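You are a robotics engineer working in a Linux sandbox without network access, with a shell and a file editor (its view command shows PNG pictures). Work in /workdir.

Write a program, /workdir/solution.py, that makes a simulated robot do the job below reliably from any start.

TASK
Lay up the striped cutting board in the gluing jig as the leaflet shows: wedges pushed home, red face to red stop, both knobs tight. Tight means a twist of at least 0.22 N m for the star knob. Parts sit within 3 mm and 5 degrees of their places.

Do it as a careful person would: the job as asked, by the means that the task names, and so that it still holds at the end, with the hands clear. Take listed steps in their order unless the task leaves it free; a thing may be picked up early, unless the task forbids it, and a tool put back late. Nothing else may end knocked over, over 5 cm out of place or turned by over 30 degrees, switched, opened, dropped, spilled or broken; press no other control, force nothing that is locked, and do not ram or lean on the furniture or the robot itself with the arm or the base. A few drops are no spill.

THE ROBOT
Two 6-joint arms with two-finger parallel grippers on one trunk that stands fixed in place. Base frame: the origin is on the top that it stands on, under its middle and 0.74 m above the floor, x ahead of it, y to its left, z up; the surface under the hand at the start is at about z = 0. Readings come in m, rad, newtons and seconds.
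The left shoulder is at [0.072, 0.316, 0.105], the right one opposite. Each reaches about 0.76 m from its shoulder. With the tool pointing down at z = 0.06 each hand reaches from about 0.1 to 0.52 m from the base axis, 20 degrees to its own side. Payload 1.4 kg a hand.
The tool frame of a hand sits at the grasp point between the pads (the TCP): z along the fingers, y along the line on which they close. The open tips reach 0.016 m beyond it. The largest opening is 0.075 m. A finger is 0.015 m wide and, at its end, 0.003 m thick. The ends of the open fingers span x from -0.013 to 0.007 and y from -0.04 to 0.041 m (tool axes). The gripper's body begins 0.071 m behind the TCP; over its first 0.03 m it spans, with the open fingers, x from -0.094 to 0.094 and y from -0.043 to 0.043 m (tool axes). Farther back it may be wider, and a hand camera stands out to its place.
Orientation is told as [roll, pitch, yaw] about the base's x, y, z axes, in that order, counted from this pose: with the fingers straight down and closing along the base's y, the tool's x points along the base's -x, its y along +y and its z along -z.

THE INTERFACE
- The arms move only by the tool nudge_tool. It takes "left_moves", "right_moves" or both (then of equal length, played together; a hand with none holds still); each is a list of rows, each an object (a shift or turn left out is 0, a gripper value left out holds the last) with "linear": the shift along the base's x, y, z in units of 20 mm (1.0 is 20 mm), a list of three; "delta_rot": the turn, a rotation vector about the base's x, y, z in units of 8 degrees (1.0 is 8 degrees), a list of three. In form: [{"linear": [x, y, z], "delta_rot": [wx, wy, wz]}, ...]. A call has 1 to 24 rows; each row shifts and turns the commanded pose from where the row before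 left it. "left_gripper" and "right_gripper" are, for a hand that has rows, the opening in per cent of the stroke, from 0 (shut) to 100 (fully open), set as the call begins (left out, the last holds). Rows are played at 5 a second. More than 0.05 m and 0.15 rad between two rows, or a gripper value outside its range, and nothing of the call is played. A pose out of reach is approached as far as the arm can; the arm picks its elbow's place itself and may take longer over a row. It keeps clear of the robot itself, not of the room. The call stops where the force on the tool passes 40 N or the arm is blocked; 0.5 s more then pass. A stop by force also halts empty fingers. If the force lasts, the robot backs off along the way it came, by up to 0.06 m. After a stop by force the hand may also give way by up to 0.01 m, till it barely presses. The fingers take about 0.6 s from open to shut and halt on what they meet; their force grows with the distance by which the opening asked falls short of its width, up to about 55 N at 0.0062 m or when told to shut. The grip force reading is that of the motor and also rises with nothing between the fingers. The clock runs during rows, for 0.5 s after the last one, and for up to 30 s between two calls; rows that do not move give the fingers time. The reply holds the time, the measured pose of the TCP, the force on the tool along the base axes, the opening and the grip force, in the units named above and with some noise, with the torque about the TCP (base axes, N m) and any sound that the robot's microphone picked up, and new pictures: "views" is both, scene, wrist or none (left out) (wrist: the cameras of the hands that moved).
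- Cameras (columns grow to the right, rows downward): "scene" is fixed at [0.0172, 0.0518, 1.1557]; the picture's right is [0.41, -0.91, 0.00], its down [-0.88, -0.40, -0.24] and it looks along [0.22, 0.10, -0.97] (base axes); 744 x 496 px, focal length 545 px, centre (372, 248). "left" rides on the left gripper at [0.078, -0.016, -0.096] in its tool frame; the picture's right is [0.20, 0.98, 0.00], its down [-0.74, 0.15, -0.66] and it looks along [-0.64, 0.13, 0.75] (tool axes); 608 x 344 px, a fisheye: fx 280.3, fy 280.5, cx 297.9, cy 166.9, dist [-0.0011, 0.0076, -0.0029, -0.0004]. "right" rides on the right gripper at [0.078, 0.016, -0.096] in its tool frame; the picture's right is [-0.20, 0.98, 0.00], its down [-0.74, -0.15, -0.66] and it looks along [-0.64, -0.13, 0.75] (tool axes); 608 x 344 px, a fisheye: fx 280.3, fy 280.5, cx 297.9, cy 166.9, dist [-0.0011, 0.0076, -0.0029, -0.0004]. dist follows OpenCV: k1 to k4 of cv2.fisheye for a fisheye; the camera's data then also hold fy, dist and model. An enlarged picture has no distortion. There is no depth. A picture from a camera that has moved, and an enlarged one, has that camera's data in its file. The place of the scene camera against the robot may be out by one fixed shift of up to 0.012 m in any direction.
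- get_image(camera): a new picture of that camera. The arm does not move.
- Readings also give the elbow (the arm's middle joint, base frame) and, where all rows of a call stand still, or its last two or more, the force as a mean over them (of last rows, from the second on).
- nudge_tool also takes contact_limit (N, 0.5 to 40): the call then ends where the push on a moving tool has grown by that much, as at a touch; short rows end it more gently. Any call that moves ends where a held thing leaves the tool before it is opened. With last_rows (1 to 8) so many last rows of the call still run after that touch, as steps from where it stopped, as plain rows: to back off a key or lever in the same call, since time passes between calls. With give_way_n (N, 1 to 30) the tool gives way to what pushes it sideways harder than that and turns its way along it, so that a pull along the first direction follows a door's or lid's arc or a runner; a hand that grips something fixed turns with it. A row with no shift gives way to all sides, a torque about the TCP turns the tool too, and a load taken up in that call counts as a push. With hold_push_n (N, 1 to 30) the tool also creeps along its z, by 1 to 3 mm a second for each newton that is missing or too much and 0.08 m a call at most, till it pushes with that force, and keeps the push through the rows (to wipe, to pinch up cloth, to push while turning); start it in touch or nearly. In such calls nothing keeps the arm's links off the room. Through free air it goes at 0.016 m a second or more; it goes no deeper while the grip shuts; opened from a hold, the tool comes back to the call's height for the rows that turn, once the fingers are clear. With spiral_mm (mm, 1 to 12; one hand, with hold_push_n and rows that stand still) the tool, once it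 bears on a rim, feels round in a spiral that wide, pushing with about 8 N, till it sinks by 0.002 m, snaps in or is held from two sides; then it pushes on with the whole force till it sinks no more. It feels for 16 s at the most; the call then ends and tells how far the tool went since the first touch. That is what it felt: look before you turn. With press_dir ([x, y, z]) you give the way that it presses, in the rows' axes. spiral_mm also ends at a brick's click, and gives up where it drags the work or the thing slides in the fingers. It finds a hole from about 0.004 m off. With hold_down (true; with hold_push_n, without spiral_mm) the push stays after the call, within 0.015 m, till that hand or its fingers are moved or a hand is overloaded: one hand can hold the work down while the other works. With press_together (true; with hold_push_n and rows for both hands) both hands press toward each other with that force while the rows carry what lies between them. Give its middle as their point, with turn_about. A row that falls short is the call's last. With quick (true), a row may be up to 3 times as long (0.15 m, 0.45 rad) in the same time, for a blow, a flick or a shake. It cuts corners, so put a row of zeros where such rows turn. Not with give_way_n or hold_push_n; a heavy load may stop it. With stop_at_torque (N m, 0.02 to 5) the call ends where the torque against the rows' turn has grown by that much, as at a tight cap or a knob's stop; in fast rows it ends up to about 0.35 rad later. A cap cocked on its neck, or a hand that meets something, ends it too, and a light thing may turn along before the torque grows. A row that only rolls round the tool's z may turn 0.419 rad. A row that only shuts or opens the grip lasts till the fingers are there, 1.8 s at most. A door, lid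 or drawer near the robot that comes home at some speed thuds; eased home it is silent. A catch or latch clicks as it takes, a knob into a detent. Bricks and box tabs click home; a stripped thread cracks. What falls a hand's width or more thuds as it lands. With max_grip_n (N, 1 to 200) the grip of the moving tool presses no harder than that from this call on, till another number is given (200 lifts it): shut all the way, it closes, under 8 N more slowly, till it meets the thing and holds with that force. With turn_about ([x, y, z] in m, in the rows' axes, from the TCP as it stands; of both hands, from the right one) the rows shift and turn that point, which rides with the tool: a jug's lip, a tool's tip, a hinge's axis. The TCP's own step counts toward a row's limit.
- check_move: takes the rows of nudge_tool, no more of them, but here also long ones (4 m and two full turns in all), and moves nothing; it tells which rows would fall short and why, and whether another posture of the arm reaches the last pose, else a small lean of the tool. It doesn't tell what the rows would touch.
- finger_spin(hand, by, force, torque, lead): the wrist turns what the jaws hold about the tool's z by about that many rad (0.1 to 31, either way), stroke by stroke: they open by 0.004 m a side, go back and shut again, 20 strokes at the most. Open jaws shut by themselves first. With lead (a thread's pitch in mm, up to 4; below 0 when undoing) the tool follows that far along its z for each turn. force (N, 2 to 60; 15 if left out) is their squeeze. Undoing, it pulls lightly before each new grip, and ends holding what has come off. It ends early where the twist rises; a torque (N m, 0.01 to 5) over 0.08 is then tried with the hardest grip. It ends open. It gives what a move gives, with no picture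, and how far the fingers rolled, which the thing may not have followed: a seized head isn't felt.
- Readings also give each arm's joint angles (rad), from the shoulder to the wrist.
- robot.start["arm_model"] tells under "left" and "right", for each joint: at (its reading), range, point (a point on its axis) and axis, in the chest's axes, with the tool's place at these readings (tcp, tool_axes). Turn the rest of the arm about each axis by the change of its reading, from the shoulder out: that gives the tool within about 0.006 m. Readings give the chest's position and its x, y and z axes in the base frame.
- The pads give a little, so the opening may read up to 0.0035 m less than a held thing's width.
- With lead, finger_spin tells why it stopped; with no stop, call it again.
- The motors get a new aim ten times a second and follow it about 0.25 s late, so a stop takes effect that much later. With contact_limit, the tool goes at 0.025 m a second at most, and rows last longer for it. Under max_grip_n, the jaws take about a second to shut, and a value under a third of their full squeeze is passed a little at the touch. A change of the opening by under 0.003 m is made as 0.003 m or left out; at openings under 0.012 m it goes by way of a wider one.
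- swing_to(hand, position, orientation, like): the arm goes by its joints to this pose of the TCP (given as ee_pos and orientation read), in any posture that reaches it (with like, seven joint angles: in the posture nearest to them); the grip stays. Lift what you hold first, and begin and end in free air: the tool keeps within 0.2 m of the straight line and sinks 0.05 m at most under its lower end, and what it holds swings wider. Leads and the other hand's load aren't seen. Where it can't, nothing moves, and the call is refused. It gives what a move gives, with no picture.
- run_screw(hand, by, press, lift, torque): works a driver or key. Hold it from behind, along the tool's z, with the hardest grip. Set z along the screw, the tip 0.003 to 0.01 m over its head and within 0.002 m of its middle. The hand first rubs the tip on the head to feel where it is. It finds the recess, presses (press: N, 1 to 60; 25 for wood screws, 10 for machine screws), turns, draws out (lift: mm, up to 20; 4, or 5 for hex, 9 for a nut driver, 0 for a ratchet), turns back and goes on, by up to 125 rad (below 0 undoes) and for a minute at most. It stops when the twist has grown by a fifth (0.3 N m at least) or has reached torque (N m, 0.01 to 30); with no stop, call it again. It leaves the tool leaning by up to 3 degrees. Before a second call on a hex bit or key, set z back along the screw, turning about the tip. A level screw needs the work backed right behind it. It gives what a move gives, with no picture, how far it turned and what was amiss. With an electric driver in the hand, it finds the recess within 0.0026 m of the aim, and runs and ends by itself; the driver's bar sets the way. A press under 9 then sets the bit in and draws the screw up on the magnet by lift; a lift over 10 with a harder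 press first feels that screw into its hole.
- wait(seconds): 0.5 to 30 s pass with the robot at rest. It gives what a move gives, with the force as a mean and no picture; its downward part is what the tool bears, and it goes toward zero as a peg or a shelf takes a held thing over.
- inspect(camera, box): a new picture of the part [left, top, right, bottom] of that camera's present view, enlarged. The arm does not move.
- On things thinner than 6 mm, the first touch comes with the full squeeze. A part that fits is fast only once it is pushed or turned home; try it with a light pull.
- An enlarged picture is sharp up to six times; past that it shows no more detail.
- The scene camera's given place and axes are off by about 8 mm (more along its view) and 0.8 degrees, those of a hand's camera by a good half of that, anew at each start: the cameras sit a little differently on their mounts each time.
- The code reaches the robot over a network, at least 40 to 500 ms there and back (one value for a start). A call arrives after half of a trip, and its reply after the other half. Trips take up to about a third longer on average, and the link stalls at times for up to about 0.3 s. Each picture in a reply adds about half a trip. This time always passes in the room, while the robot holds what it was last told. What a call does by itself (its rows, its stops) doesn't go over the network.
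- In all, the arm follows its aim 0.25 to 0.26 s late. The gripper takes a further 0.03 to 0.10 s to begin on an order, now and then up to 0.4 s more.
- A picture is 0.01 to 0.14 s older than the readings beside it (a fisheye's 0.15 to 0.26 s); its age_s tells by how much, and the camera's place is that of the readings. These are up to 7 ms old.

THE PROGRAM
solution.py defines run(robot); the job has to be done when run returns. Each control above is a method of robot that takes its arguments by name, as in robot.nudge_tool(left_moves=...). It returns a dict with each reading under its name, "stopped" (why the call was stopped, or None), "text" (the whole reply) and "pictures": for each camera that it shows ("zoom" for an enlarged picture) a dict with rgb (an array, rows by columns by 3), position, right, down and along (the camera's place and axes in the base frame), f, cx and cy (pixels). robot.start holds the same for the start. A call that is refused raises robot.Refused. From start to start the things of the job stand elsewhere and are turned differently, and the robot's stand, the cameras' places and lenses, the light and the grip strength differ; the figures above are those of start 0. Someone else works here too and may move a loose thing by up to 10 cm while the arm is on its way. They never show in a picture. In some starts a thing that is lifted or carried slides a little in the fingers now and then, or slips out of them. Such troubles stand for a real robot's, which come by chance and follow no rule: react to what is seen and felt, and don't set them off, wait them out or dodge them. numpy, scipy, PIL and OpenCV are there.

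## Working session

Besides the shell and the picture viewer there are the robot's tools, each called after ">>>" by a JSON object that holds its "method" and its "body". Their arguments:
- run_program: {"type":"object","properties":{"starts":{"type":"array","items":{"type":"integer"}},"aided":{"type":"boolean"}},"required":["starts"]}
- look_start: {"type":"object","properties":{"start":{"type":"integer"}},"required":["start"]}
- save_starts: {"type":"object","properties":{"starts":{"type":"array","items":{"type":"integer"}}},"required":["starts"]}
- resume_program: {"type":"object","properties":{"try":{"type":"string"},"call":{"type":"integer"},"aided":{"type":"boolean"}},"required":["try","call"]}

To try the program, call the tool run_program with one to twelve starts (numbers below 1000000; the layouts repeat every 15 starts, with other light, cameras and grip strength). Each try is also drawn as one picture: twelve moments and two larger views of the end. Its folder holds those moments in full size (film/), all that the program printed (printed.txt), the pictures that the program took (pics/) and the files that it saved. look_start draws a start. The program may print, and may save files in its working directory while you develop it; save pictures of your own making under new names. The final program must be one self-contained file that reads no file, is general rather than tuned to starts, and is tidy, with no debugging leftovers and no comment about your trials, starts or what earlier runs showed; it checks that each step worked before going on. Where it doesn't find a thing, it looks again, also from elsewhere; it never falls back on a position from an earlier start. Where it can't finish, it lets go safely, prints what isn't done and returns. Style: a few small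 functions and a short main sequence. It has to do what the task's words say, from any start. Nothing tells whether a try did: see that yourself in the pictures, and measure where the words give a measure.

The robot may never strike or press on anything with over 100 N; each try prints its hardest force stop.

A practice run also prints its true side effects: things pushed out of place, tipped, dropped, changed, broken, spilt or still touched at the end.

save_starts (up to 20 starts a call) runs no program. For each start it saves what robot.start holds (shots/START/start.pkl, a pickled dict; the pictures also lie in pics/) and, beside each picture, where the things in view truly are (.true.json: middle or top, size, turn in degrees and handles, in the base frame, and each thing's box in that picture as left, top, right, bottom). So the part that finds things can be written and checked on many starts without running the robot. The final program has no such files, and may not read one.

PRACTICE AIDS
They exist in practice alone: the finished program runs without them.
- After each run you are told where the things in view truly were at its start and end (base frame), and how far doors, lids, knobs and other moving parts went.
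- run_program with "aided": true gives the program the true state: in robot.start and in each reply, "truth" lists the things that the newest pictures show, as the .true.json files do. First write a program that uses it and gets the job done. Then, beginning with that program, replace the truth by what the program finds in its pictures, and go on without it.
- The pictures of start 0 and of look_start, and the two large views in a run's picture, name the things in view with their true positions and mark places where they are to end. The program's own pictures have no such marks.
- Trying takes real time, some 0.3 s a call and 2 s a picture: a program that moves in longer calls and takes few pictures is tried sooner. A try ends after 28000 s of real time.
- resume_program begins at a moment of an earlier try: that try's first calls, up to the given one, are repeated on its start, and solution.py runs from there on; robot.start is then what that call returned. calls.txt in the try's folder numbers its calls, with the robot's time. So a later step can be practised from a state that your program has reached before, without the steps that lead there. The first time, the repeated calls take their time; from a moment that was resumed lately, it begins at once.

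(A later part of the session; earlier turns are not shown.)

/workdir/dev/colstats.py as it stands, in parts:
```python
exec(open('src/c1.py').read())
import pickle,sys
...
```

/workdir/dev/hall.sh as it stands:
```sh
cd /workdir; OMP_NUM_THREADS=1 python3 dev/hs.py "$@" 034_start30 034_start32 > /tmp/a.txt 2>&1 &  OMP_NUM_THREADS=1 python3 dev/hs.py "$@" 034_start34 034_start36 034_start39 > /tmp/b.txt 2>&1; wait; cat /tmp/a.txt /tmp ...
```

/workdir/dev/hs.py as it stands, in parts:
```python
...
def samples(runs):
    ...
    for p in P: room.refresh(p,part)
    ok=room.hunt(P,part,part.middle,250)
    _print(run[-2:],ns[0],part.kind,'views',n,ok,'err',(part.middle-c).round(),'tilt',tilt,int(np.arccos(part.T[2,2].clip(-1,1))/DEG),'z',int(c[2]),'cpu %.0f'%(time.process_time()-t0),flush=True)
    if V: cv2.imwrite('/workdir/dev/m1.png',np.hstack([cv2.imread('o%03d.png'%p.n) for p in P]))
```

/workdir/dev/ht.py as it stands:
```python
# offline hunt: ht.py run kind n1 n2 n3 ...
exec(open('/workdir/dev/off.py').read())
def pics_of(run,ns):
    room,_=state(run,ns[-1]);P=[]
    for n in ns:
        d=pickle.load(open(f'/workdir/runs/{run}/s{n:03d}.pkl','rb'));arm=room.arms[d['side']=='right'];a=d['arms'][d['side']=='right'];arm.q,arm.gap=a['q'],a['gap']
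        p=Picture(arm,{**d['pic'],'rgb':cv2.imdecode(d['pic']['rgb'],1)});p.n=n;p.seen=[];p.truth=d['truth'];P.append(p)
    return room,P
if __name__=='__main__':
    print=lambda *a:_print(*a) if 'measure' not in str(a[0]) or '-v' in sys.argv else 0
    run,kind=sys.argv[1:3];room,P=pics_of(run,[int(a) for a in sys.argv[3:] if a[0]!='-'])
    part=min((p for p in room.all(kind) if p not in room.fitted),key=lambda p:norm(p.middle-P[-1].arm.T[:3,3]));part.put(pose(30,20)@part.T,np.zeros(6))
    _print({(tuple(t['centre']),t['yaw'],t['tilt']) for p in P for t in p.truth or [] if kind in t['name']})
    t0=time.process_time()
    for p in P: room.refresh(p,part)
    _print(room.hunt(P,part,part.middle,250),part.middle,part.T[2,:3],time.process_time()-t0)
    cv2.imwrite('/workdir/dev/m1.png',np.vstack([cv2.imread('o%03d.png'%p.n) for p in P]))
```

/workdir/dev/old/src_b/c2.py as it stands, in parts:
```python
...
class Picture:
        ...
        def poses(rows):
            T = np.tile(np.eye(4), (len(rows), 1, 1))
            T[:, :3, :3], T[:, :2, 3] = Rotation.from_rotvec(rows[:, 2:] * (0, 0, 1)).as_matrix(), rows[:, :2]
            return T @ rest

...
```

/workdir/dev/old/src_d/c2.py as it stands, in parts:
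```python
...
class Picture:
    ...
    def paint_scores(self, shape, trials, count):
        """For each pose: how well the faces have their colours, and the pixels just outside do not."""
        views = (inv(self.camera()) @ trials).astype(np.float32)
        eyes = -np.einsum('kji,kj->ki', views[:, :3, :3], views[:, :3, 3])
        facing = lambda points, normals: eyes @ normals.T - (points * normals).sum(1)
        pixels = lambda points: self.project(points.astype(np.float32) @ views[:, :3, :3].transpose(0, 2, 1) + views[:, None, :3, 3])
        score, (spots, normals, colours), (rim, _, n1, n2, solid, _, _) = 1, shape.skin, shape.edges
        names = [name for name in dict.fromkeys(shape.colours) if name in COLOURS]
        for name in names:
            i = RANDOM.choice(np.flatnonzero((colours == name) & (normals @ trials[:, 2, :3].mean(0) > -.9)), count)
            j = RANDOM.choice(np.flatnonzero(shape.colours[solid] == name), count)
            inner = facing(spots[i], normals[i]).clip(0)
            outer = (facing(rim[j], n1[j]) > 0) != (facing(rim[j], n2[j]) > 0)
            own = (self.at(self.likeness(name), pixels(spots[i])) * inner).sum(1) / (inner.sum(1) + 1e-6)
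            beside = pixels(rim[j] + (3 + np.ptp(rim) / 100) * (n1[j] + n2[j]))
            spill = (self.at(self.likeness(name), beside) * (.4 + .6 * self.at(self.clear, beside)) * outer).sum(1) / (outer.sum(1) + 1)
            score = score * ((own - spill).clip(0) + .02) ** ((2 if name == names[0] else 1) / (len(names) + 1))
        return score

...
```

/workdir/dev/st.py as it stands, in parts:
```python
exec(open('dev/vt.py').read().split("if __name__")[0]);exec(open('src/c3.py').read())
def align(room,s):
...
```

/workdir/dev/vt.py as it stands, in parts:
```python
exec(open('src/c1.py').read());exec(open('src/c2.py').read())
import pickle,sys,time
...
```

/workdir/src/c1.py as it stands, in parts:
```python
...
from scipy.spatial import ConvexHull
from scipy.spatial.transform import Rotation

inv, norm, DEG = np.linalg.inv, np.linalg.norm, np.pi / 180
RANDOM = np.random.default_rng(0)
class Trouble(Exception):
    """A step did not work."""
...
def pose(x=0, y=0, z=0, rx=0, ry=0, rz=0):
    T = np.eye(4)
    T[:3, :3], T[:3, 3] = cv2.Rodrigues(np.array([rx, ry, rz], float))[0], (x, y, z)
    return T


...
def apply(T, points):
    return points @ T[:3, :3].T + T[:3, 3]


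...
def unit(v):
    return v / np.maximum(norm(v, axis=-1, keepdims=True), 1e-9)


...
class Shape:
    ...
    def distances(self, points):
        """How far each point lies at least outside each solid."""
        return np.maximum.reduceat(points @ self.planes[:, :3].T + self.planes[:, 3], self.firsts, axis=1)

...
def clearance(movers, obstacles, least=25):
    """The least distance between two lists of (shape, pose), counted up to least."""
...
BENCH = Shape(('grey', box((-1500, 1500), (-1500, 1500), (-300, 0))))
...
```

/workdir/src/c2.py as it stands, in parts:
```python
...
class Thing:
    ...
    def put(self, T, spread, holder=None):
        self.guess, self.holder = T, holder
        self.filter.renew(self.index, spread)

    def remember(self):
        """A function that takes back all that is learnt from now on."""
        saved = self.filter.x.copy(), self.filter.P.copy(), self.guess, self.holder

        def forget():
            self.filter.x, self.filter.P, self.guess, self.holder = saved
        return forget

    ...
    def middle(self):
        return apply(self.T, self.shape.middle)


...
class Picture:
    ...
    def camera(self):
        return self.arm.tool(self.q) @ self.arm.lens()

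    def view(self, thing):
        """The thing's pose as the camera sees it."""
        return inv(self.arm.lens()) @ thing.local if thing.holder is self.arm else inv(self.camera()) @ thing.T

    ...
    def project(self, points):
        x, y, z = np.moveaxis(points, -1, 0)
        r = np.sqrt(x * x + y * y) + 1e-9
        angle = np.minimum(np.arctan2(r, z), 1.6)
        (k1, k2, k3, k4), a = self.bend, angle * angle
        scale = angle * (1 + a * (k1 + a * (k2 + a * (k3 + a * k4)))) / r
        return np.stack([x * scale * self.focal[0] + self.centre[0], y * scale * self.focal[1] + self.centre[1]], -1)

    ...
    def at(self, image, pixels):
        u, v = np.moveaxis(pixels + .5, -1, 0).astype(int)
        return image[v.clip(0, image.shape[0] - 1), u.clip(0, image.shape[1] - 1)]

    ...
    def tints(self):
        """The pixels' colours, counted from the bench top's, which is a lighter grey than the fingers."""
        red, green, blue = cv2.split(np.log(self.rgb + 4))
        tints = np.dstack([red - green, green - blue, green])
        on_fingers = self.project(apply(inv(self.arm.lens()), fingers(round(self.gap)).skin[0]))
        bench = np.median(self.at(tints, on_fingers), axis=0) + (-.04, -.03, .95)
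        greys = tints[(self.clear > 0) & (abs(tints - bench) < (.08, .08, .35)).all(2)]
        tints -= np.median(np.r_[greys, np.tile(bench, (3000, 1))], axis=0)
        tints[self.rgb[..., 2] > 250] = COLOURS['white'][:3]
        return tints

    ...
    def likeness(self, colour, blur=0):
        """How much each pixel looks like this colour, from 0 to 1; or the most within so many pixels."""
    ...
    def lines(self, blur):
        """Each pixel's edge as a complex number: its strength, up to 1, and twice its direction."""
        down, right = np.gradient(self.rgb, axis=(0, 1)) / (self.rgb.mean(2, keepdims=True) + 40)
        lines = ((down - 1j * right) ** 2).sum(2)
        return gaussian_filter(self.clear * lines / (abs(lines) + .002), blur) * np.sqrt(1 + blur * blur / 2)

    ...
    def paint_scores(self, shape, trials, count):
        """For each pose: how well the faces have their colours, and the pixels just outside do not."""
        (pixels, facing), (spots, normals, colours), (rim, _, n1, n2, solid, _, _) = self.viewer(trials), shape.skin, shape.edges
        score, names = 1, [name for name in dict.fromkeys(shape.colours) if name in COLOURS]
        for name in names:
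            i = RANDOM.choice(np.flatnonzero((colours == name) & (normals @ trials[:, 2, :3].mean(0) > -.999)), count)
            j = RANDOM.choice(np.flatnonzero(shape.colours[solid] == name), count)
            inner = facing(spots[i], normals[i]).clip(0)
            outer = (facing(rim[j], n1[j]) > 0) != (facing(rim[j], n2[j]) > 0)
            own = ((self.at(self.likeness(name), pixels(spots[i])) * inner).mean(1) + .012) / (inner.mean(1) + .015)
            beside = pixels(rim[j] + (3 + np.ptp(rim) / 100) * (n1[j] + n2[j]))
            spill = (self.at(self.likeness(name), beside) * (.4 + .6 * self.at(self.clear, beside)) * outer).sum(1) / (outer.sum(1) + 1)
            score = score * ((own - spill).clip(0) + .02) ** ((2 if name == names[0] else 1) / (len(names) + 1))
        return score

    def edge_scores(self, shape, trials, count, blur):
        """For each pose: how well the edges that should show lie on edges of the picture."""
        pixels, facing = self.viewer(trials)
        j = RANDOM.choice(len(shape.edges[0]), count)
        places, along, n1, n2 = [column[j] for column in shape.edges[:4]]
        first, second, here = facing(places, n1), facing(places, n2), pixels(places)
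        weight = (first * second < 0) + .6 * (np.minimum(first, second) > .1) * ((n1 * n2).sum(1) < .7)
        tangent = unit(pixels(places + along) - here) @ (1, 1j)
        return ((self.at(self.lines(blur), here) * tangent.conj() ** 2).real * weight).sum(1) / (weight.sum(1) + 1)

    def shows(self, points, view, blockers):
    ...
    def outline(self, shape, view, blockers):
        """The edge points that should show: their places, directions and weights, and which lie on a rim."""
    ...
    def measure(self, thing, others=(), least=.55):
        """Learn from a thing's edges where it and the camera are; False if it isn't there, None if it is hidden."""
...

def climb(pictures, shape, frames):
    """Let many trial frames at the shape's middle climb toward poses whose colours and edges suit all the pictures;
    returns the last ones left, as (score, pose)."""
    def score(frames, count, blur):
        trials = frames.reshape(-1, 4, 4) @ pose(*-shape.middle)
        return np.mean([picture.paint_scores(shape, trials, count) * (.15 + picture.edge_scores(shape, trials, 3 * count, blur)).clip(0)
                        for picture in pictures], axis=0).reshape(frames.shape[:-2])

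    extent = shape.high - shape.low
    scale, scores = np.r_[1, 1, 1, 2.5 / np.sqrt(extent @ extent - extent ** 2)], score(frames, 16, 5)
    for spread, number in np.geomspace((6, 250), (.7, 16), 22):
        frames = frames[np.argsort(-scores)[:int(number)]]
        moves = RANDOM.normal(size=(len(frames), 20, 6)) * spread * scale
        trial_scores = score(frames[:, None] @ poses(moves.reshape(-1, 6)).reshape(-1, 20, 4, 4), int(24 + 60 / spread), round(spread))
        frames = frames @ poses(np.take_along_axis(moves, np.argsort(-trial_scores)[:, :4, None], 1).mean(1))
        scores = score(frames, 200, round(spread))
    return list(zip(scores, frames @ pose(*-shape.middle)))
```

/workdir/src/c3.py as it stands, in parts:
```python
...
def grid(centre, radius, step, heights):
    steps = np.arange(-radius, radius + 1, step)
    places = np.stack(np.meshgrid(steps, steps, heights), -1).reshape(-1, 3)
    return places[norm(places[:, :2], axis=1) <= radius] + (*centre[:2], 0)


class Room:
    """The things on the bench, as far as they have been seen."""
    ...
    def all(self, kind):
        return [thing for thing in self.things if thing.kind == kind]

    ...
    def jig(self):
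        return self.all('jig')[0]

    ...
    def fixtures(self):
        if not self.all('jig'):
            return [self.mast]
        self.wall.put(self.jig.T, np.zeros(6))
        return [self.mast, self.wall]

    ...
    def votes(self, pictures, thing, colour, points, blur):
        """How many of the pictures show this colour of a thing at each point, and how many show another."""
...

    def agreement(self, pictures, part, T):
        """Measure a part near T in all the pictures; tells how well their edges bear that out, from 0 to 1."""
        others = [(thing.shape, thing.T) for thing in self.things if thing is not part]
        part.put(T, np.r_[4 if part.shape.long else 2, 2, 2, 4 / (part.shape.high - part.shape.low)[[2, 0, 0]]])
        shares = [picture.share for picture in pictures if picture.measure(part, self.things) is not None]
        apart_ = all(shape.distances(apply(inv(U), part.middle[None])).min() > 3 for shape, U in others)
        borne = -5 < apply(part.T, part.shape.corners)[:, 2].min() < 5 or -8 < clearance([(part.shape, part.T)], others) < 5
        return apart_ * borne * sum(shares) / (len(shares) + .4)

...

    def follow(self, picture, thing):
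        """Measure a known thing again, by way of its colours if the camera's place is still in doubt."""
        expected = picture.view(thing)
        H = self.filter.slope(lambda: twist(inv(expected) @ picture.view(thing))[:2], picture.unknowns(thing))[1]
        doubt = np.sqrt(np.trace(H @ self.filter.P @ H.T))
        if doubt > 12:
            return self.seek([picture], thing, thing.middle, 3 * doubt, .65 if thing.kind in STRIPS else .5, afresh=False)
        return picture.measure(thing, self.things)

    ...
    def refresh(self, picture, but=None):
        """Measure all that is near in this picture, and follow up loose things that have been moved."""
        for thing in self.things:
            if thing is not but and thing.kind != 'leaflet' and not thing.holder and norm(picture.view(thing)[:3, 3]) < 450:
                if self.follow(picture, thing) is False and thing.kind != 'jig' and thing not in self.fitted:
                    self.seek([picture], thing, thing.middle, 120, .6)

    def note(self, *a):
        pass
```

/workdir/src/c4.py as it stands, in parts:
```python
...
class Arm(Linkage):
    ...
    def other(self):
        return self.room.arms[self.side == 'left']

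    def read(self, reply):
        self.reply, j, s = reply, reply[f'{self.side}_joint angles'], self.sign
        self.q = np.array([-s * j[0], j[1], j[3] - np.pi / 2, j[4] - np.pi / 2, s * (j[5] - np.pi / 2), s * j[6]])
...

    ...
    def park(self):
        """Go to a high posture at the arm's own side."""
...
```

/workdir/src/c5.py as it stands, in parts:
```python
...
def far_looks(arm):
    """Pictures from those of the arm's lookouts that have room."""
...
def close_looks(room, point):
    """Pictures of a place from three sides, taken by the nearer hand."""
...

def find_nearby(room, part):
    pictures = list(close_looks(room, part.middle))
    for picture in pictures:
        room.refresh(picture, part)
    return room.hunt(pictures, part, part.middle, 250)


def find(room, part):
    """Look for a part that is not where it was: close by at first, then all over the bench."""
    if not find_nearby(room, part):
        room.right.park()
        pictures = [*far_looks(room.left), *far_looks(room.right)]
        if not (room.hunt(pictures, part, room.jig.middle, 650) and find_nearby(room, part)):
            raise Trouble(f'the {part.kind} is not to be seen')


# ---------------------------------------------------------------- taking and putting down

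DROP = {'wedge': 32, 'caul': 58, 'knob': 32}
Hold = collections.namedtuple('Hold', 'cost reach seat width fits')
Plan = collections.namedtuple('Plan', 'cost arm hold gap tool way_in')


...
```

View /workdir/dev/m1.png

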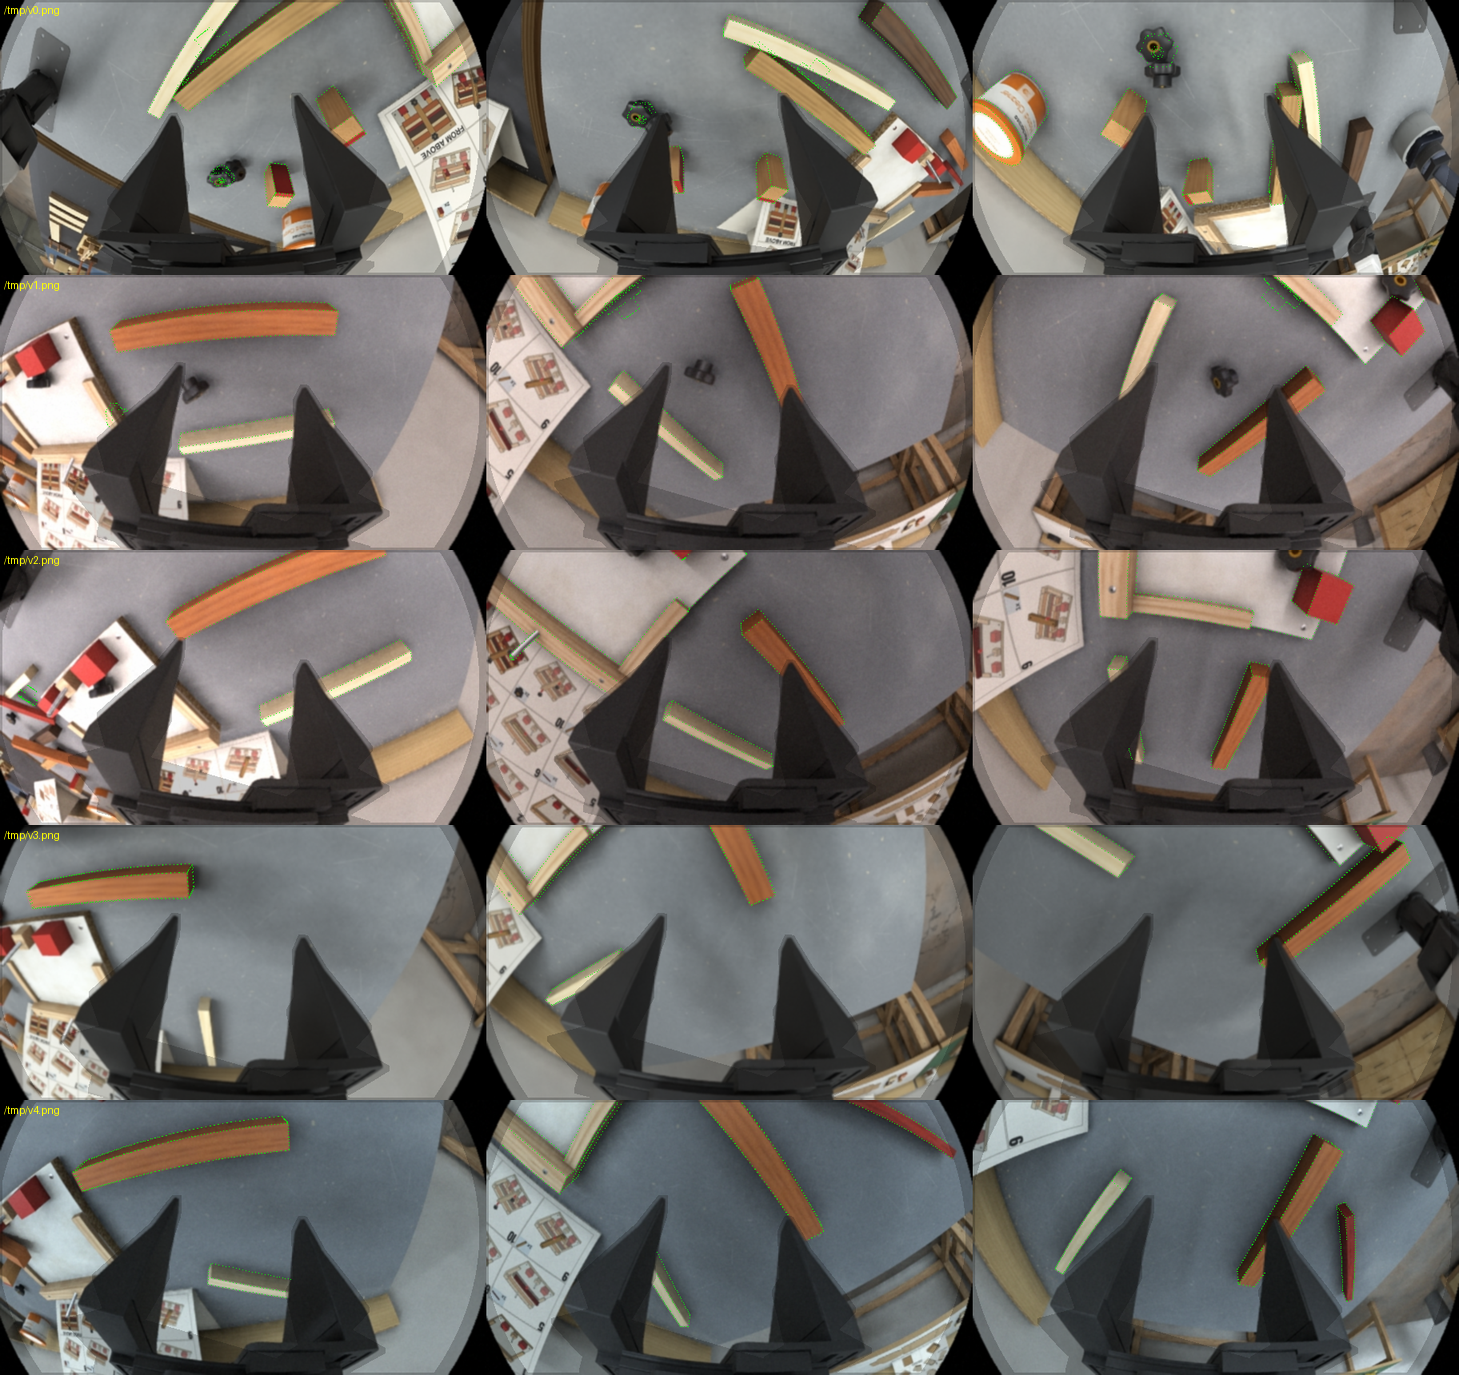

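```bash
cd /workdir; python3 - <<'E'
s=open('src/c2.py').read()
s=s.replace('''        tangent = unit(pixels(places + along) - here) @ (1, 1j)
        return ((self.at(self.lines(blur), here) * tangent.conj() ** 2).real * weight).sum(1) / (weight.sum(1) + 1)
''','''        direction = (unit(pixels(places + along) - here) @ (1, 1j)) ** 2
        support = (self.at(self.lines(blur), here) * direction.conj()).real * weight
        one_sided = 0 if shape.long else .7 * abs((support * direction).sum(1))
        return (support.sum(1) - one_sided) / (weight.sum(1) + 1)
''')
s=s.replace('''        frames = frames[np.argsort(-scores)[:int(number)]]
''','''        frames = frames[np.argsort(-scores)[:3000]]
        crowding = np.tril(cdist(frames[:, :3, 3], frames[:, :3, 3]) < shape.size / 2).sum(1)
        frames = frames[np.argsort(-np.sort(-scores)[:3000] * -crowding ** -.15)[:int(number)]]
''')
s=s.replace("np.argsort(-np.sort(-scores)[:3000] * -crowding ** -.15)","np.argsort(np.sort(-scores)[:3000] / crowding ** .15)")
open('src/c2.py','w').write(s)
s=open('src/c1.py').read()
s=s.replace("from scipy.spatial.transform","from scipy.spatial.distance import cdist\nfrom scipy.spatial.transform")
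open('src/c1.py','w').write(s)
E
for a in "30 117" "32 285" "32 204" "36 176"; do set -- $a; OMP_NUM_THREADS=1 python3 dev/hs.py -v -n$2 034_start$1 | grep -E "hunt|views" >/tmp/o.txt; head -6 /tmp/o.txt; tail -1 /tmp/o.txt; done
```

```text
     hunt #117 knob 0.24 [ 383.79 -254.49   13.49] 109 tilt 3 0.00
     hunt #117 knob 0.24 [ 386.63 -255.01   16.2 ] -77 tilt 159 0.00
     hunt #117 knob 0.22 [ 384.59 -254.81   19.13] -74 tilt 161 0.00
     hunt #117 knob 0.21 [ 383.   -255.23   12.21] 47 tilt 11 0.00
     hunt #117 knob 0.19 [ 383.01 -253.13   13.5 ] -8 tilt 11 0.00
     hunt #117 knob 0.17 [ 386.36 -260.27   19.06] 42 tilt 41 0.00
30 117 knob views 3 False err [  3.  -3. -10.] tilt 128 0 z 22 cpu 9
     hunt #285 knob 0.23 [351.3  545.22  14.13] 150 tilt 57 0.71
     hunt #285 knob 0.21 [351.09 544.75  13.97] 115 tilt 60 0.73
     hunt #285 knob 0.21 [351.1  545.07  14.44] 53 tilt 59 0.70
     hunt #285 knob 0.21 [351.21 544.86  15.39] 57 tilt 59 0.74
     hunt #285 knob 0.20 [351.15 544.5   15.62] 114 tilt 57 0.71
     hunt #285 knob 0.20 [351.02 544.58  14.13] 55 tilt 60 0.71
32 285 knob views 3 True err [-3. -3. -3.] tilt 55 56 z 15 cpu 8
     hunt #204 knob 0.12 [286.98 333.5   15.47] -38 tilt 58 0.00
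     hunt #204 knob 0.11 [283.84 325.59  26.08] -13 tilt 110 0.44
     hunt #204 knob 0.11 [280.27 327.84  26.35] -91 tilt 76 0.49
     hunt #204 knob 0.11 [200.09 210.36  65.41] -176 tilt 29 0.00
     hunt #204 knob 0.11 [197.81 178.68  52.28] -62 tilt 28 0.47
     hunt #204 knob 0.11 [199.62 203.17  62.26] 114 tilt 28 0.38
32 204 knob views 3 False err [  3.  -3. -21.] tilt 52 0 z 33 cpu 6
     hunt #176 knob 0.16 [ 184.53 -202.65   13.76] -41 tilt 80 0.00
     hunt #176 knob 0.16 [ 185.13 -201.41   10.48] 115 tilt 75 0.00
     hunt #176 knob 0.15 [ 182.64 -203.57   18.45] 111 tilt 94 0.78
     hunt #176 knob 0.14 [ 185.8  -202.16   11.19] -55 tilt 84 0.00
     hunt #176 knob 0.14 [ 184.4  -202.78   14.67] -72 tilt 93 0.81
     hunt #176 knob 0.14 [ 185.28 -201.95   12.48] 115 tilt 96 0.80
36 176 knob views 3 False err [ 3. -3. -6.] tilt 90 0 z 18 cpu 7
```

```bash
cd /workdir; python3 - <<'E'
s=open('src/c2.py').read()
old=s[s.index("def climb("):]
new='''def climb(pictures, shape, frames, others):
    """Like search, for a part that may lie anyhow among the others: many trials climb toward poses whose colours and
    edges suit all the pictures, and the weakest drop out."""
    def score(frames, count, blur):
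        trials = frames @ pose(*-shape.middle)
        free = np.all([other.distances(apply(inv(T), frames[:, :3, 3])).min(1) > 4 for other, T in others], axis=0)
        return free * np.mean([picture.paint_scores(shape, trials, count) * (.15 + picture.edge_scores(shape, trials, 3 * count, blur)).clip(0)
                               for picture in pictures], axis=0)

    extent = shape.high - shape.low
    scale = np.r_[1, 1, 1, 2.5 / np.sqrt(extent @ extent - extent ** 2)]
    scores = np.concatenate([score(batch, 16, 5) for batch in np.array_split(frames, 10)])
    for spread, number in np.geomspace((6, 300), (.7, 16), 26):
        order = np.argsort(-scores)[:3000]
        crowding = np.tril(cdist(*[frames[order, :3, 3]] * 2) < shape.size / 2).sum(1)
        frames = frames[order[np.argsort(-scores[order] / crowding ** .15)[:int(number)]]]
        moves = RANDOM.normal(size=(len(frames), 20, 6)) * spread * scale
        scores = score(frames.repeat(20, 0) @ poses(moves.reshape(-1, 6)), int(24 + 60 / spread), round(spread))
        frames = frames @ poses(np.take_along_axis(moves, np.argsort(-scores.reshape(-1, 20))[:, :4, None], 1).mean(1))
        scores = score(frames, 200, round(spread))
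    return list(zip(scores, frames @ pose(*-shape.middle)))
'''
s=s.replace(old,new)
open('src/c2.py','w').write(s)
s=open('src/c3.py').read()
old=s[s.index("    def agreement("):s.index("    def follow(")]
new='''    def agreement(self, pictures, part, T, others):
        """Measure a part near T in all the pictures; tells how well their edges bear that out, from 0 to 1."""
        part.put(T, np.r_[4 if part.shape.long else 2, 2, 2, 4 / (part.shape.high - part.shape.low)[[2, 0, 0]]])
        shares = [picture.share for picture in pictures if picture.measure(part, self.things) is not None]
        borne = -5 < apply(part.T, part.shape.corners)[:, 2].min() < 5 or -8 < clearance([(part.shape, part.T)], others) < 5
        return borne * sum(shares) / (len(shares) + .4)

    def hunt(self, pictures, part, centre, radius):
        """Put a part that may lie anyhow, and on anything, where the pictures show it best; tells whether that is sure."""
        others, results = [(thing.shape, thing.T) for thing in self.things + self.fixtures() if thing is not part], []
        places = grid(centre, radius, 7, np.arange(7, 100, 7))
        yes, no = self.votes(pictures, part, part.shape.colours[0], places, 1)
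        weights = (yes - 2 * no).clip(0) ** 3 + 1e-6
        trials = np.c_[RANDOM.choice(places, 40000, p=weights / weights.sum()), Rotation.random(40000, random_state=RANDOM).as_rotvec()]
        for score, T in climb(pictures, part.shape, poses(trials), others + [(BENCH, pose())]):
            forget = part.remember()
            share = self.agreement(pictures, part, T, others)
            self.note('hunt', pictures[0], part, score, T, share)
            results.append((score * (.2 + share), share > .6 and score > .1, part.T))
            forget()
        _, sure, T = max(results, key=lambda result: result[0])
        part.put(T, np.zeros(6))
        return sure and self.agreement(pictures, part, T, others) > .5

'''
s=s.replace(old,new)
open('src/c3.py','w').write(s)
s=open('dev/hs.py').read()
s=s.replace("    ok=room.hunt(","    N=[];Room.note=lambda s,tag,pic,th,sc,T,*a:N.append((sc*(.2+a[0]),sc,a[0],apply(T,th.shape.middle),np.arccos(T[2,2].clip(-1,1))/DEG)) if tag=='hunt' else 0\n    ok=room.hunt(")
s=s.replace("'z',int(c[2]),","'z',int(c[2]),'best %.2f %.2f'%max(N,key=lambda n:n[0])[1:3],'phantom %.2f %.2f'%max([(0,0,0)]+[n for n in N if norm(n[3]-part.middle)>20],key=lambda n:n[0])[1:3],")
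open('dev/hs.py','w').write(s)
E
bash dev/hall.sh
```

```text
30 81 caul views 3 True err [-5. -1.  0.] tilt 90 89 z 16 best 0.41 0.81 phantom 0.00 0.00 cpu 10
30 117 knob views 3 False err [-5.  4. -5.] tilt 128 145 z 22 best 0.11 0.51 phantom 0.11 0.49 cpu 8
30 262 cherry views 2 False err [-12.  11.  20.] tilt 0 148 z 15 best 0.37 0.35 phantom 0.00 0.00 cpu 7
30 303 wedge views 3 True err [-3. -0.  1.] tilt 83 82 z 15 best 0.53 0.86 phantom 0.00 0.00 cpu 9
30 341 maple views 2 True err [-5. -1.  0.] tilt 85 84 z 29 best 0.36 0.80 phantom 0.32 0.00 cpu 7
32 80 wedge views 3 True err [-4. -6.  1.] tilt 90 92 z 15 best 0.43 0.73 phantom 0.00 0.00 cpu 9
32 123 cherry views 2 True err [-5. -2.  2.] tilt 96 84 z 38 best 0.65 0.85 phantom 0.00 0.00 cpu 8
32 204 knob views 3 True err [-6. -2. -0.] tilt 52 60 z 33 best 0.14 0.69 phantom 0.11 0.44 cpu 7
32 285 knob views 3 True err [-3. -3. -3.] tilt 55 57 z 15 best 0.24 0.77 phantom 0.10 0.00 cpu 8
32 375 maple views 2 True err [-4. -3. -0.] tilt 90 89 z 9 best 0.53 0.81 phantom 0.00 0.00 cpu 8
34 84 wedge views 2 True err [121.  41. -19.] tilt 0 84 z 33 best 0.36 0.75 phantom 0.00 0.00 cpu 8
34 214 knob views 3 True err [-172.  104. -112.] tilt 1 150 z 124 best 0.12 0.64 phantom 0.10 0.31 cpu 6
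34 275 cherry views 3 True err [-26. -27.  19.] tilt 0 9 z 15 best 0.74 0.86 phantom 0.00 0.00 cpu 8
34 320 caul views 3 True err [24. 77. 16.] tilt 0 172 z 13 best 0.49 0.77 phantom 0.22 0.00 cpu 8
36 77 wedge views 3 False err [-4.  1. -6.] tilt 90 96 z 15 best 0.55 0.00 phantom 0.00 0.00 cpu 8
36 133 maple views 3 True err [-6. -0. -0.] tilt 90 91 z 9 best 0.89 0.85 phantom 0.00 0.00 cpu 9
36 176 knob views 3 True err [-1.  1. -1.] tilt 90 92 z 18 best 0.19 0.80 phantom 0.12 0.00 cpu 8
39 83 wedge views 3 True err [-7. -2.  1.] tilt 53 53 z 32 best 0.38 0.85 phantom 0.26 0.00 cpu 8
39 120 cherry views 3 False err [-10.  -6.  15.] tilt 0 82 z 15 best 0.40 0.39 phantom 0.00 0.00 cpu 9
39 180 wedge views 3 True err [ 61. 163. -18.] tilt 53 80 z 32 best 0.29 0.80 phantom 0.00 0.00 cpu 8
39 215 caul views 2 True err [-7. -2. -1.] tilt 103 103 z 37 best 0.26 0.78 phantom 0.23 0.53 cpu 10
39 325 padauk views 2 True err [-3. -2. -0.] tilt 74 107 z 36 best 0.35 0.87 phantom 0.23 0.62 cpu 8
```

```bash
cd /workdir; python3 - <<'E'
s=open('src/c2.py').read()
old=s[s.index("        order = np.argsort(-scores)[:3000]"):s.index("        moves = RANDOM.normal(size=(len(frames), 20, 6))")]
new='''        order = np.argsort(-scores)[:2500]
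        places, turns = frames[order, :3, 3], frames[order, :3, :3].reshape(-1, 9)
        near = np.tril(cdist(places, places) < shape.size / 2)
        crowding = near.sum(1) ** .1 * (near & (cdist(turns, turns) < .9)).sum(1) ** .3
        frames = frames[order[np.argsort(-scores[order] / crowding)[:int(number)]]]
'''
s=s.replace(old,new).replace("(6, 300), (.7, 16), 26","(6, 400), (.7, 24), 28")
open('src/c2.py','w').write(s)
s=open('src/c3.py').read()
s=s.replace("where the pictures show it best; tells whether that is sure.","where the pictures show it best; tells their agreement.")
s=s.replace("""            results.append((score * (.2 + share), share > .6 and score > .1, part.T))
            forget()
        _, sure, T = max(results, key=lambda result: result[0])
        part.put(T, np.zeros(6))
        return sure and self.agreement(pictures, part, T, others) > .5
""","""            results.append((score * (.2 + share), part.T))
            forget()
        score, T = max(results, key=lambda result: result[0])
        return self.agreement(pictures, part, T, others) * (score > .09)
""")
open('src/c3.py','w').write(s)
s=open('src/c5.py').read()
old=s[s.index("def find_nearby("):s.index("# ---------------------------------------------------------------- taking")]
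new='''def find(room, part):
    """Look for a part that is not where it was: close to the best guess, and failing that all over the bench."""
    for attempt, least in enumerate((.7, .68, .65, .6)):
        if attempt == 2:
            room.right.park()
            room.hunt([*far_looks(room.left), *far_looks(room.right)], part, room.jig.middle, 650)
        pictures = list(close_looks(room, part.middle))
        for picture in pictures:
            room.refresh(picture, part)
        if room.hunt(pictures, part, part.middle, 250) > least:
            return
    raise Trouble(f'the {part.kind} is not to be seen')


'''
s=s.replace(old,new)
open('src/c5.py','w').write(s)
E
sed -i "s/'views',n,ok,/'views',n,'%.2f'%ok,/" dev/hs.py; bash dev/hall.sh
```

```text
30 81 caul views 3 0.81 err [-5. -1.  0.] tilt 90 89 z 16 best 0.41 0.82 phantom 0.24 0.29 cpu 14
30 117 knob views 3 0.52 err [-13. -33.   2.] tilt 128 138 z 22 best 0.17 0.49 phantom 0.10 0.45 cpu 11
30 262 cherry views 2 0.32 err [-12.   7.  19.] tilt 0 71 z 15 best 0.36 0.30 phantom 0.35 0.00 cpu 11
30 303 wedge views 3 0.87 err [-3. -0.  1.] tilt 83 82 z 15 best 0.55 0.86 phantom 0.24 0.63 cpu 11
30 341 maple views 2 0.80 err [-5. -1.  0.] tilt 85 84 z 29 best 0.39 0.80 phantom 0.29 0.42 cpu 10
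32 80 wedge views 3 0.68 err [-5. -5.  1.] tilt 90 93 z 15 best 0.44 0.72 phantom 0.23 0.47 cpu 11
32 123 cherry views 2 0.85 err [-5. -2.  2.] tilt 96 84 z 38 best 0.65 0.85 phantom 0.00 0.00 cpu 11
32 204 knob views 3 0.65 err [-7. -2. -1.] tilt 52 58 z 33 best 0.14 0.67 phantom 0.12 0.44 cpu 9
32 285 knob views 3 0.73 err [-3. -3. -3.] tilt 55 57 z 15 best 0.21 0.73 phantom 0.10 0.48 cpu 8
32 375 maple views 2 0.82 err [-3. -3. -0.] tilt 90 90 z 9 best 0.51 0.82 phantom 0.00 0.00 cpu 9
34 84 wedge views 2 0.74 err [120.  41. -18.] tilt 0 84 z 33 best 0.33 0.76 phantom 0.21 0.00 cpu 11
34 214 knob views 3 0.00 err [-167.  103. -118.] tilt 1 86 z 124 best 0.12 0.53 phantom 0.11 0.36 cpu 9
34 275 cherry views 3 0.86 err [-26. -27.  19.] tilt 0 170 z 15 best 0.74 0.86 phantom 0.00 0.00 cpu 11
34 320 caul views 3 0.76 err [24. 77. 16.] tilt 0 7 z 13 best 0.53 0.76 phantom 0.27 0.54 cpu 12
36 77 wedge views 3 0.74 err [-7.  2. -0.] tilt 90 94 z 15 best 0.51 0.76 phantom 0.00 0.00 cpu 11
36 133 maple views 3 0.85 err [-6. -0. -0.] tilt 90 91 z 9 best 0.91 0.85 phantom 0.00 0.00 cpu 12
36 176 knob views 3 0.79 err [-1.  0. -1.] tilt 90 92 z 18 best 0.20 0.78 phantom 0.11 0.29 cpu 10
39 83 wedge views 3 0.84 err [-7. -2.  0.] tilt 53 51 z 32 best 0.35 0.85 phantom 0.21 0.38 cpu 10
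39 120 cherry views 3 0.00 err [-12.  -6.  20.] tilt 0 164 z 15 best 0.37 0.33 phantom 0.40 0.00 cpu 10
39 180 wedge views 3 0.79 err [ 61. 164. -18.] tilt 53 80 z 32 best 0.29 0.79 phantom 0.24 0.41 cpu 9
39 215 caul views 2 0.78 err [-7. -2. -1.] tilt 103 77 z 37 best 0.28 0.79 phantom 0.25 0.40 cpu 12
39 325 padauk views 2 0.87 err [-4. -2. -0.] tilt 74 72 z 36 best 0.34 0.87 phantom 0.19 0.50 cpu 11
```

```bash
cd /workdir; i=0; for a in "36 77" "32 80"; do set -- $a; OMP_NUM_THREADS=1 python3 dev/hs.py -v -n$2 034_start$1 | tail -1; cp dev/m1.png /tmp/v$i.png; i=$((i+1)); done; cat > /tmp/s.py <<'E'
import sys
sys.argv=['x','-n77','-n80']
exec(open('/workdir/dev/hs.py').read().split("if __name__=='__main__':\n  for run")[0])
rows=[]
for run,ns,room,P,part,c,tilt,n in samples(['034_start36','034_start32']):
    for p in P: room.refresh(p,part)
    print=_print;room.hunt(P,part,part.middle,250) if 0 else 0;print=lambda *a:0
    _print(room.hunt(P,part,part.middle,250),part.T[:3].round(2));row=[]
    for p in P:
        u=p.project(apply(inv(p.camera()),part.middle[None]))[0];r=55;k=3
        im=cv2.resize(cv2.getRectSubPix(p.rgb.clip(0,255).astype(np.uint8),(2*r+1,2*r+1),(float(u[0]),float(u[1]))),None,fx=k,fy=k)
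        for v in p.project(apply(p.view(part),p.outline(part.shape,p.view(part),[])[0])): cv2.circle(im,((v-u+r+.5)*k-.5).round().astype(int),1,(0,255,0),-1)
        row.append(im)
    rows.append(np.hstack(row))
cv2.imwrite('/workdir/dev/m1.png',np.vstack(rows)[...,::-1])
E
OMP_NUM_THREADS=1 python3 /tmp/s.py
```

```text
36 77 wedge views 3 0.74 err [-7.  2. -0.] tilt 90 94 z 15 best 0.53 0.75 phantom 0.00 0.00 cpu 12
32 80 wedge views 3 0.71 err [-4. -6.  0.] tilt 90 92 z 15 best 0.46 0.74 phantom 0.24 0.61 cpu 12
0.7356326162178426 [[  0.97   0.04  -0.25 294.02]
 [  0.25  -0.06   0.97 495.32]
 [  0.03  -1.    -0.07  17.11]]
0.6920858841274066 [[ -0.33   0.04   0.94 402.89]
 [  0.94   0.03   0.33  59.02]
 [ -0.01   1.    -0.05  16.93]]
```

View /workdir/dev/m1.png

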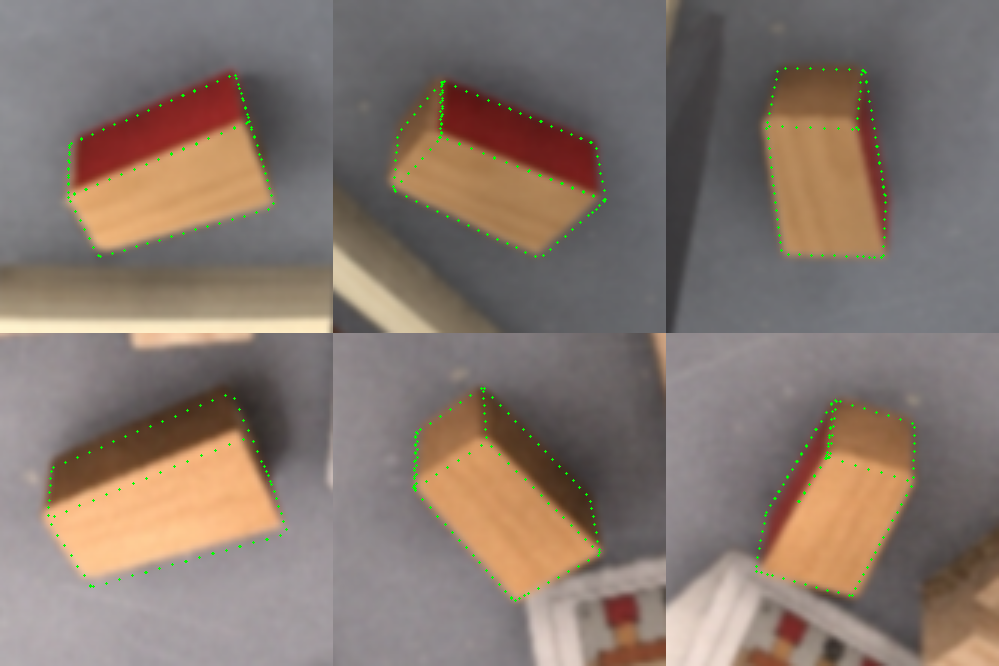

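```bash
cd /workdir; python3 - <<'E'
s=open('src/c2.py').read()
s=s.replace("> -.999)), count)","> -.9)), count)")
s=s.replace("""            own = ((self.at(self.likeness(name), pixels(spots[i])) * inner).mean(1) + .012) / (inner.mean(1) + .015)
""","""            own = (self.at(self.likeness(name), pixels(spots[i])) * inner).sum(1) / (inner.sum(1) + 1e-6)
            own[inner.mean(1) < .01] = .7
""")
open('src/c2.py','w').write(s)
s=open('src/c5.py').read()
s=s.replace("enumerate((.7, .68, .65, .6))","enumerate((.68, .66, .64, .6))")
open('src/c5.py','w').write(s)
E
bash dev/hall.sh -kknob -kwedge; cd runs; A=$(ls -d 030_* 034_start3[0246]); B=$(ls -d 031_* 034_start39 034_start42); cd ..; OMP_NUM_THREADS=1 python3 dev/sv.py $A > /tmp/a.txt 2>&1 & OMP_NUM_THREADS=1 python3 dev/sv.py $B > /tmp/b.txt 2>&1; wait; cat /tmp/a.txt /tmp/b.txt
```

```text
30 117 knob views 3 0.42 err [-11. -34.   3.] tilt 128 146 z 22 best 0.16 0.53 phantom 0.10 0.44 cpu 10
30 303 wedge views 3 0.85 err [-3. -0.  1.] tilt 83 82 z 15 best 0.54 0.86 phantom 0.24 0.00 cpu 10
32 80 wedge views 3 0.67 err [-5. -5.  1.] tilt 90 94 z 15 best 0.46 0.77 phantom 0.00 0.00 cpu 9
32 204 knob views 3 0.00 err [ -85. -147.   20.] tilt 52 27 z 33 best 0.11 0.45 phantom 0.07 0.60 cpu 9
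32 285 knob views 3 0.71 err [-4. -3. -1.] tilt 55 60 z 15 best 0.19 0.65 phantom 0.11 0.74 cpu 11
34 84 wedge views 2 0.74 err [122.  41. -19.] tilt 0 84 z 33 best 0.34 0.76 phantom 0.17 0.26 cpu 10
34 214 knob views 3 0.00 err [-167.  103. -120.] tilt 1 86 z 124 best 0.11 0.50 phantom 0.10 0.34 cpu 8
36 77 wedge views 3 0.74 err [-7.  2. -0.] tilt 90 94 z 15 best 0.49 0.75 phantom 0.00 0.00 cpu 9
36 176 knob views 3 0.81 err [-1.  1. -1.] tilt 90 92 z 18 best 0.15 0.77 phantom 0.13 0.48 cpu 9
39 83 wedge views 3 0.84 err [-7. -2.  1.] tilt 53 53 z 32 best 0.38 0.84 phantom 0.21 0.63 cpu 10
39 180 wedge views 3 0.79 err [ 61. 164. -18.] tilt 53 80 z 32 best 0.27 0.76 phantom 0.22 0.52 cpu 11
16 cpu 23 missing []  leaf [-1. -1.] shift [1. 2.] right 1 []
17 cpu 22 missing []  leaf [-7. -5.] shift [4. 4.] right 1 []
18 cpu 20 missing []  leaf [-7. -2.] shift [4. 5.] right 1 []
19 cpu 20 missing []  leaf [-2. -1.] shift [3. 1.] right 1 []
20 cpu 18 missing []  leaf [-1. -1.] shift [-9.  3.] right 1 []
21 cpu 19 missing []  leaf [-5. -5.] shift [ 7. -1.] right 1 []
30 cpu 17 missing []  leaf [-0. -3.] shift [5. 2.] right 1 []
32 cpu 17 missing []  leaf [ 0. -1.] shift [4. 4.] right 1 []
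34 cpu 20 missing []  leaf [-1. -2.] shift [3. 1.] right 2 []
36 cpu 23 missing []  leaf [ 1. -3.] shift [ 6. -2.] right 1 []
22 cpu 20 missing []  leaf [0. 1.] shift [6. 2.] right 2 []
23 cpu 24 missing []  leaf [ 2. -4.] shift [14. -2.] right 1 []
24 cpu 20 missing []  leaf [-0. -2.] shift [5. 2.] right 1 []
25 cpu 20 missing []  leaf [ 1. -3.] shift [-16.  -2.] right 1 []
26 cpu 19 missing []  leaf [-7.  1.] shift [-2.  1.] right 1 []
27 cpu 19 missing []  leaf [-1. -3.] shift [-8. -0.] right 2 []
28 cpu 19 missing []  leaf [-13.   4.] shift [3. 3.] right 1 []
29 cpu 18 missing []  leaf [-4. -4.] shift [ 5. -3.] right 1 []
39 cpu 19 missing []  leaf [-2. -1.] shift [4. 2.] right 1 []
42 cpu 22 missing []  leaf [-2. -4.] shift [-7. -1.] right 2 []
```

```bash
cd /workdir; cp src/c2.py /tmp/c2_before.py; python3 - <<'E'
s=open('src/c2.py').read()
old=s[s.index("        greys = tints[(self.clear > 0)"):s.index("        tints[self.rgb[..., 2] > 250]")]
new='''        greys = (self.clear > 0) & (abs(tints - bench) < (.08, .08, .35)).all(2)
        tints -= np.median(np.r_[tints[greys], np.tile(bench, (3000, 1))], axis=0)
        greys = (self.clear > 0) & (abs(tints) < (.08, .08, .45)).all(2)
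        tints[..., 2] -= gaussian_filter(tints[..., 2] * greys, 20) / (gaussian_filter(greys * 1., 20) + .1)
'''
s=s.replace(old,new)
open('src/c2.py','w').write(s)
E
bash dev/hall.sh -kknob; cat > /tmp/s.py <<'E'
import sys
sys.argv=['x','-kknob']
exec(open('/workdir/dev/hs.py').read().split("if __name__=='__main__':\n  for run")[0])
rows=[]
for run,ns,room,P,part,c,tilt,n in samples(['034_start30','034_start32','034_start36']):
    row=[]
    for p in P:
        u=p.project(apply(inv(p.camera()),c[None]))[0].astype(int);r=45
        L=np.dstack([p.likeness(part.shape.colours[0])*255]*3);L[...,0]=p.likeness('brass')*255
        for im in (p.rgb*1.5,L,np.dstack([abs(p.lines(1))*255]*3)):
            row.append(cv2.resize(cv2.getRectSubPix(im.clip(0,255).astype(np.uint8),(2*r,2*r),(float(u[0]),float(u[1]))),(160,160)))
    rows.append(np.hstack(row))
cv2.imwrite('/workdir/dev/m1.png',np.vstack(rows)[...,::-1])
E
OMP_NUM_THREADS=1 python3 /tmp/s.py
```

```text
30 117 knob views 3 0.50 err [-13. -33.   3.] tilt 128 138 z 22 best 0.13 0.55 phantom 0.10 0.49 cpu 11
32 204 knob views 3 0.61 err [-6. -3. -1.] tilt 52 61 z 33 best 0.13 0.68 phantom 0.08 0.58 cpu 10
32 285 knob views 3 0.74 err [-3. -3. -3.] tilt 55 57 z 15 best 0.24 0.73 phantom 0.10 0.40 cpu 11
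34 214 knob views 3 0.00 err [-163.   92. -111.] tilt 1 93 z 124 best 0.12 0.42 phantom 0.09 0.43 cpu 9
36 176 knob views 3 0.81 err [-1.  0. -1.] tilt 90 92 z 18 best 0.22 0.81 phantom 0.09 0.28 cpu 10
```

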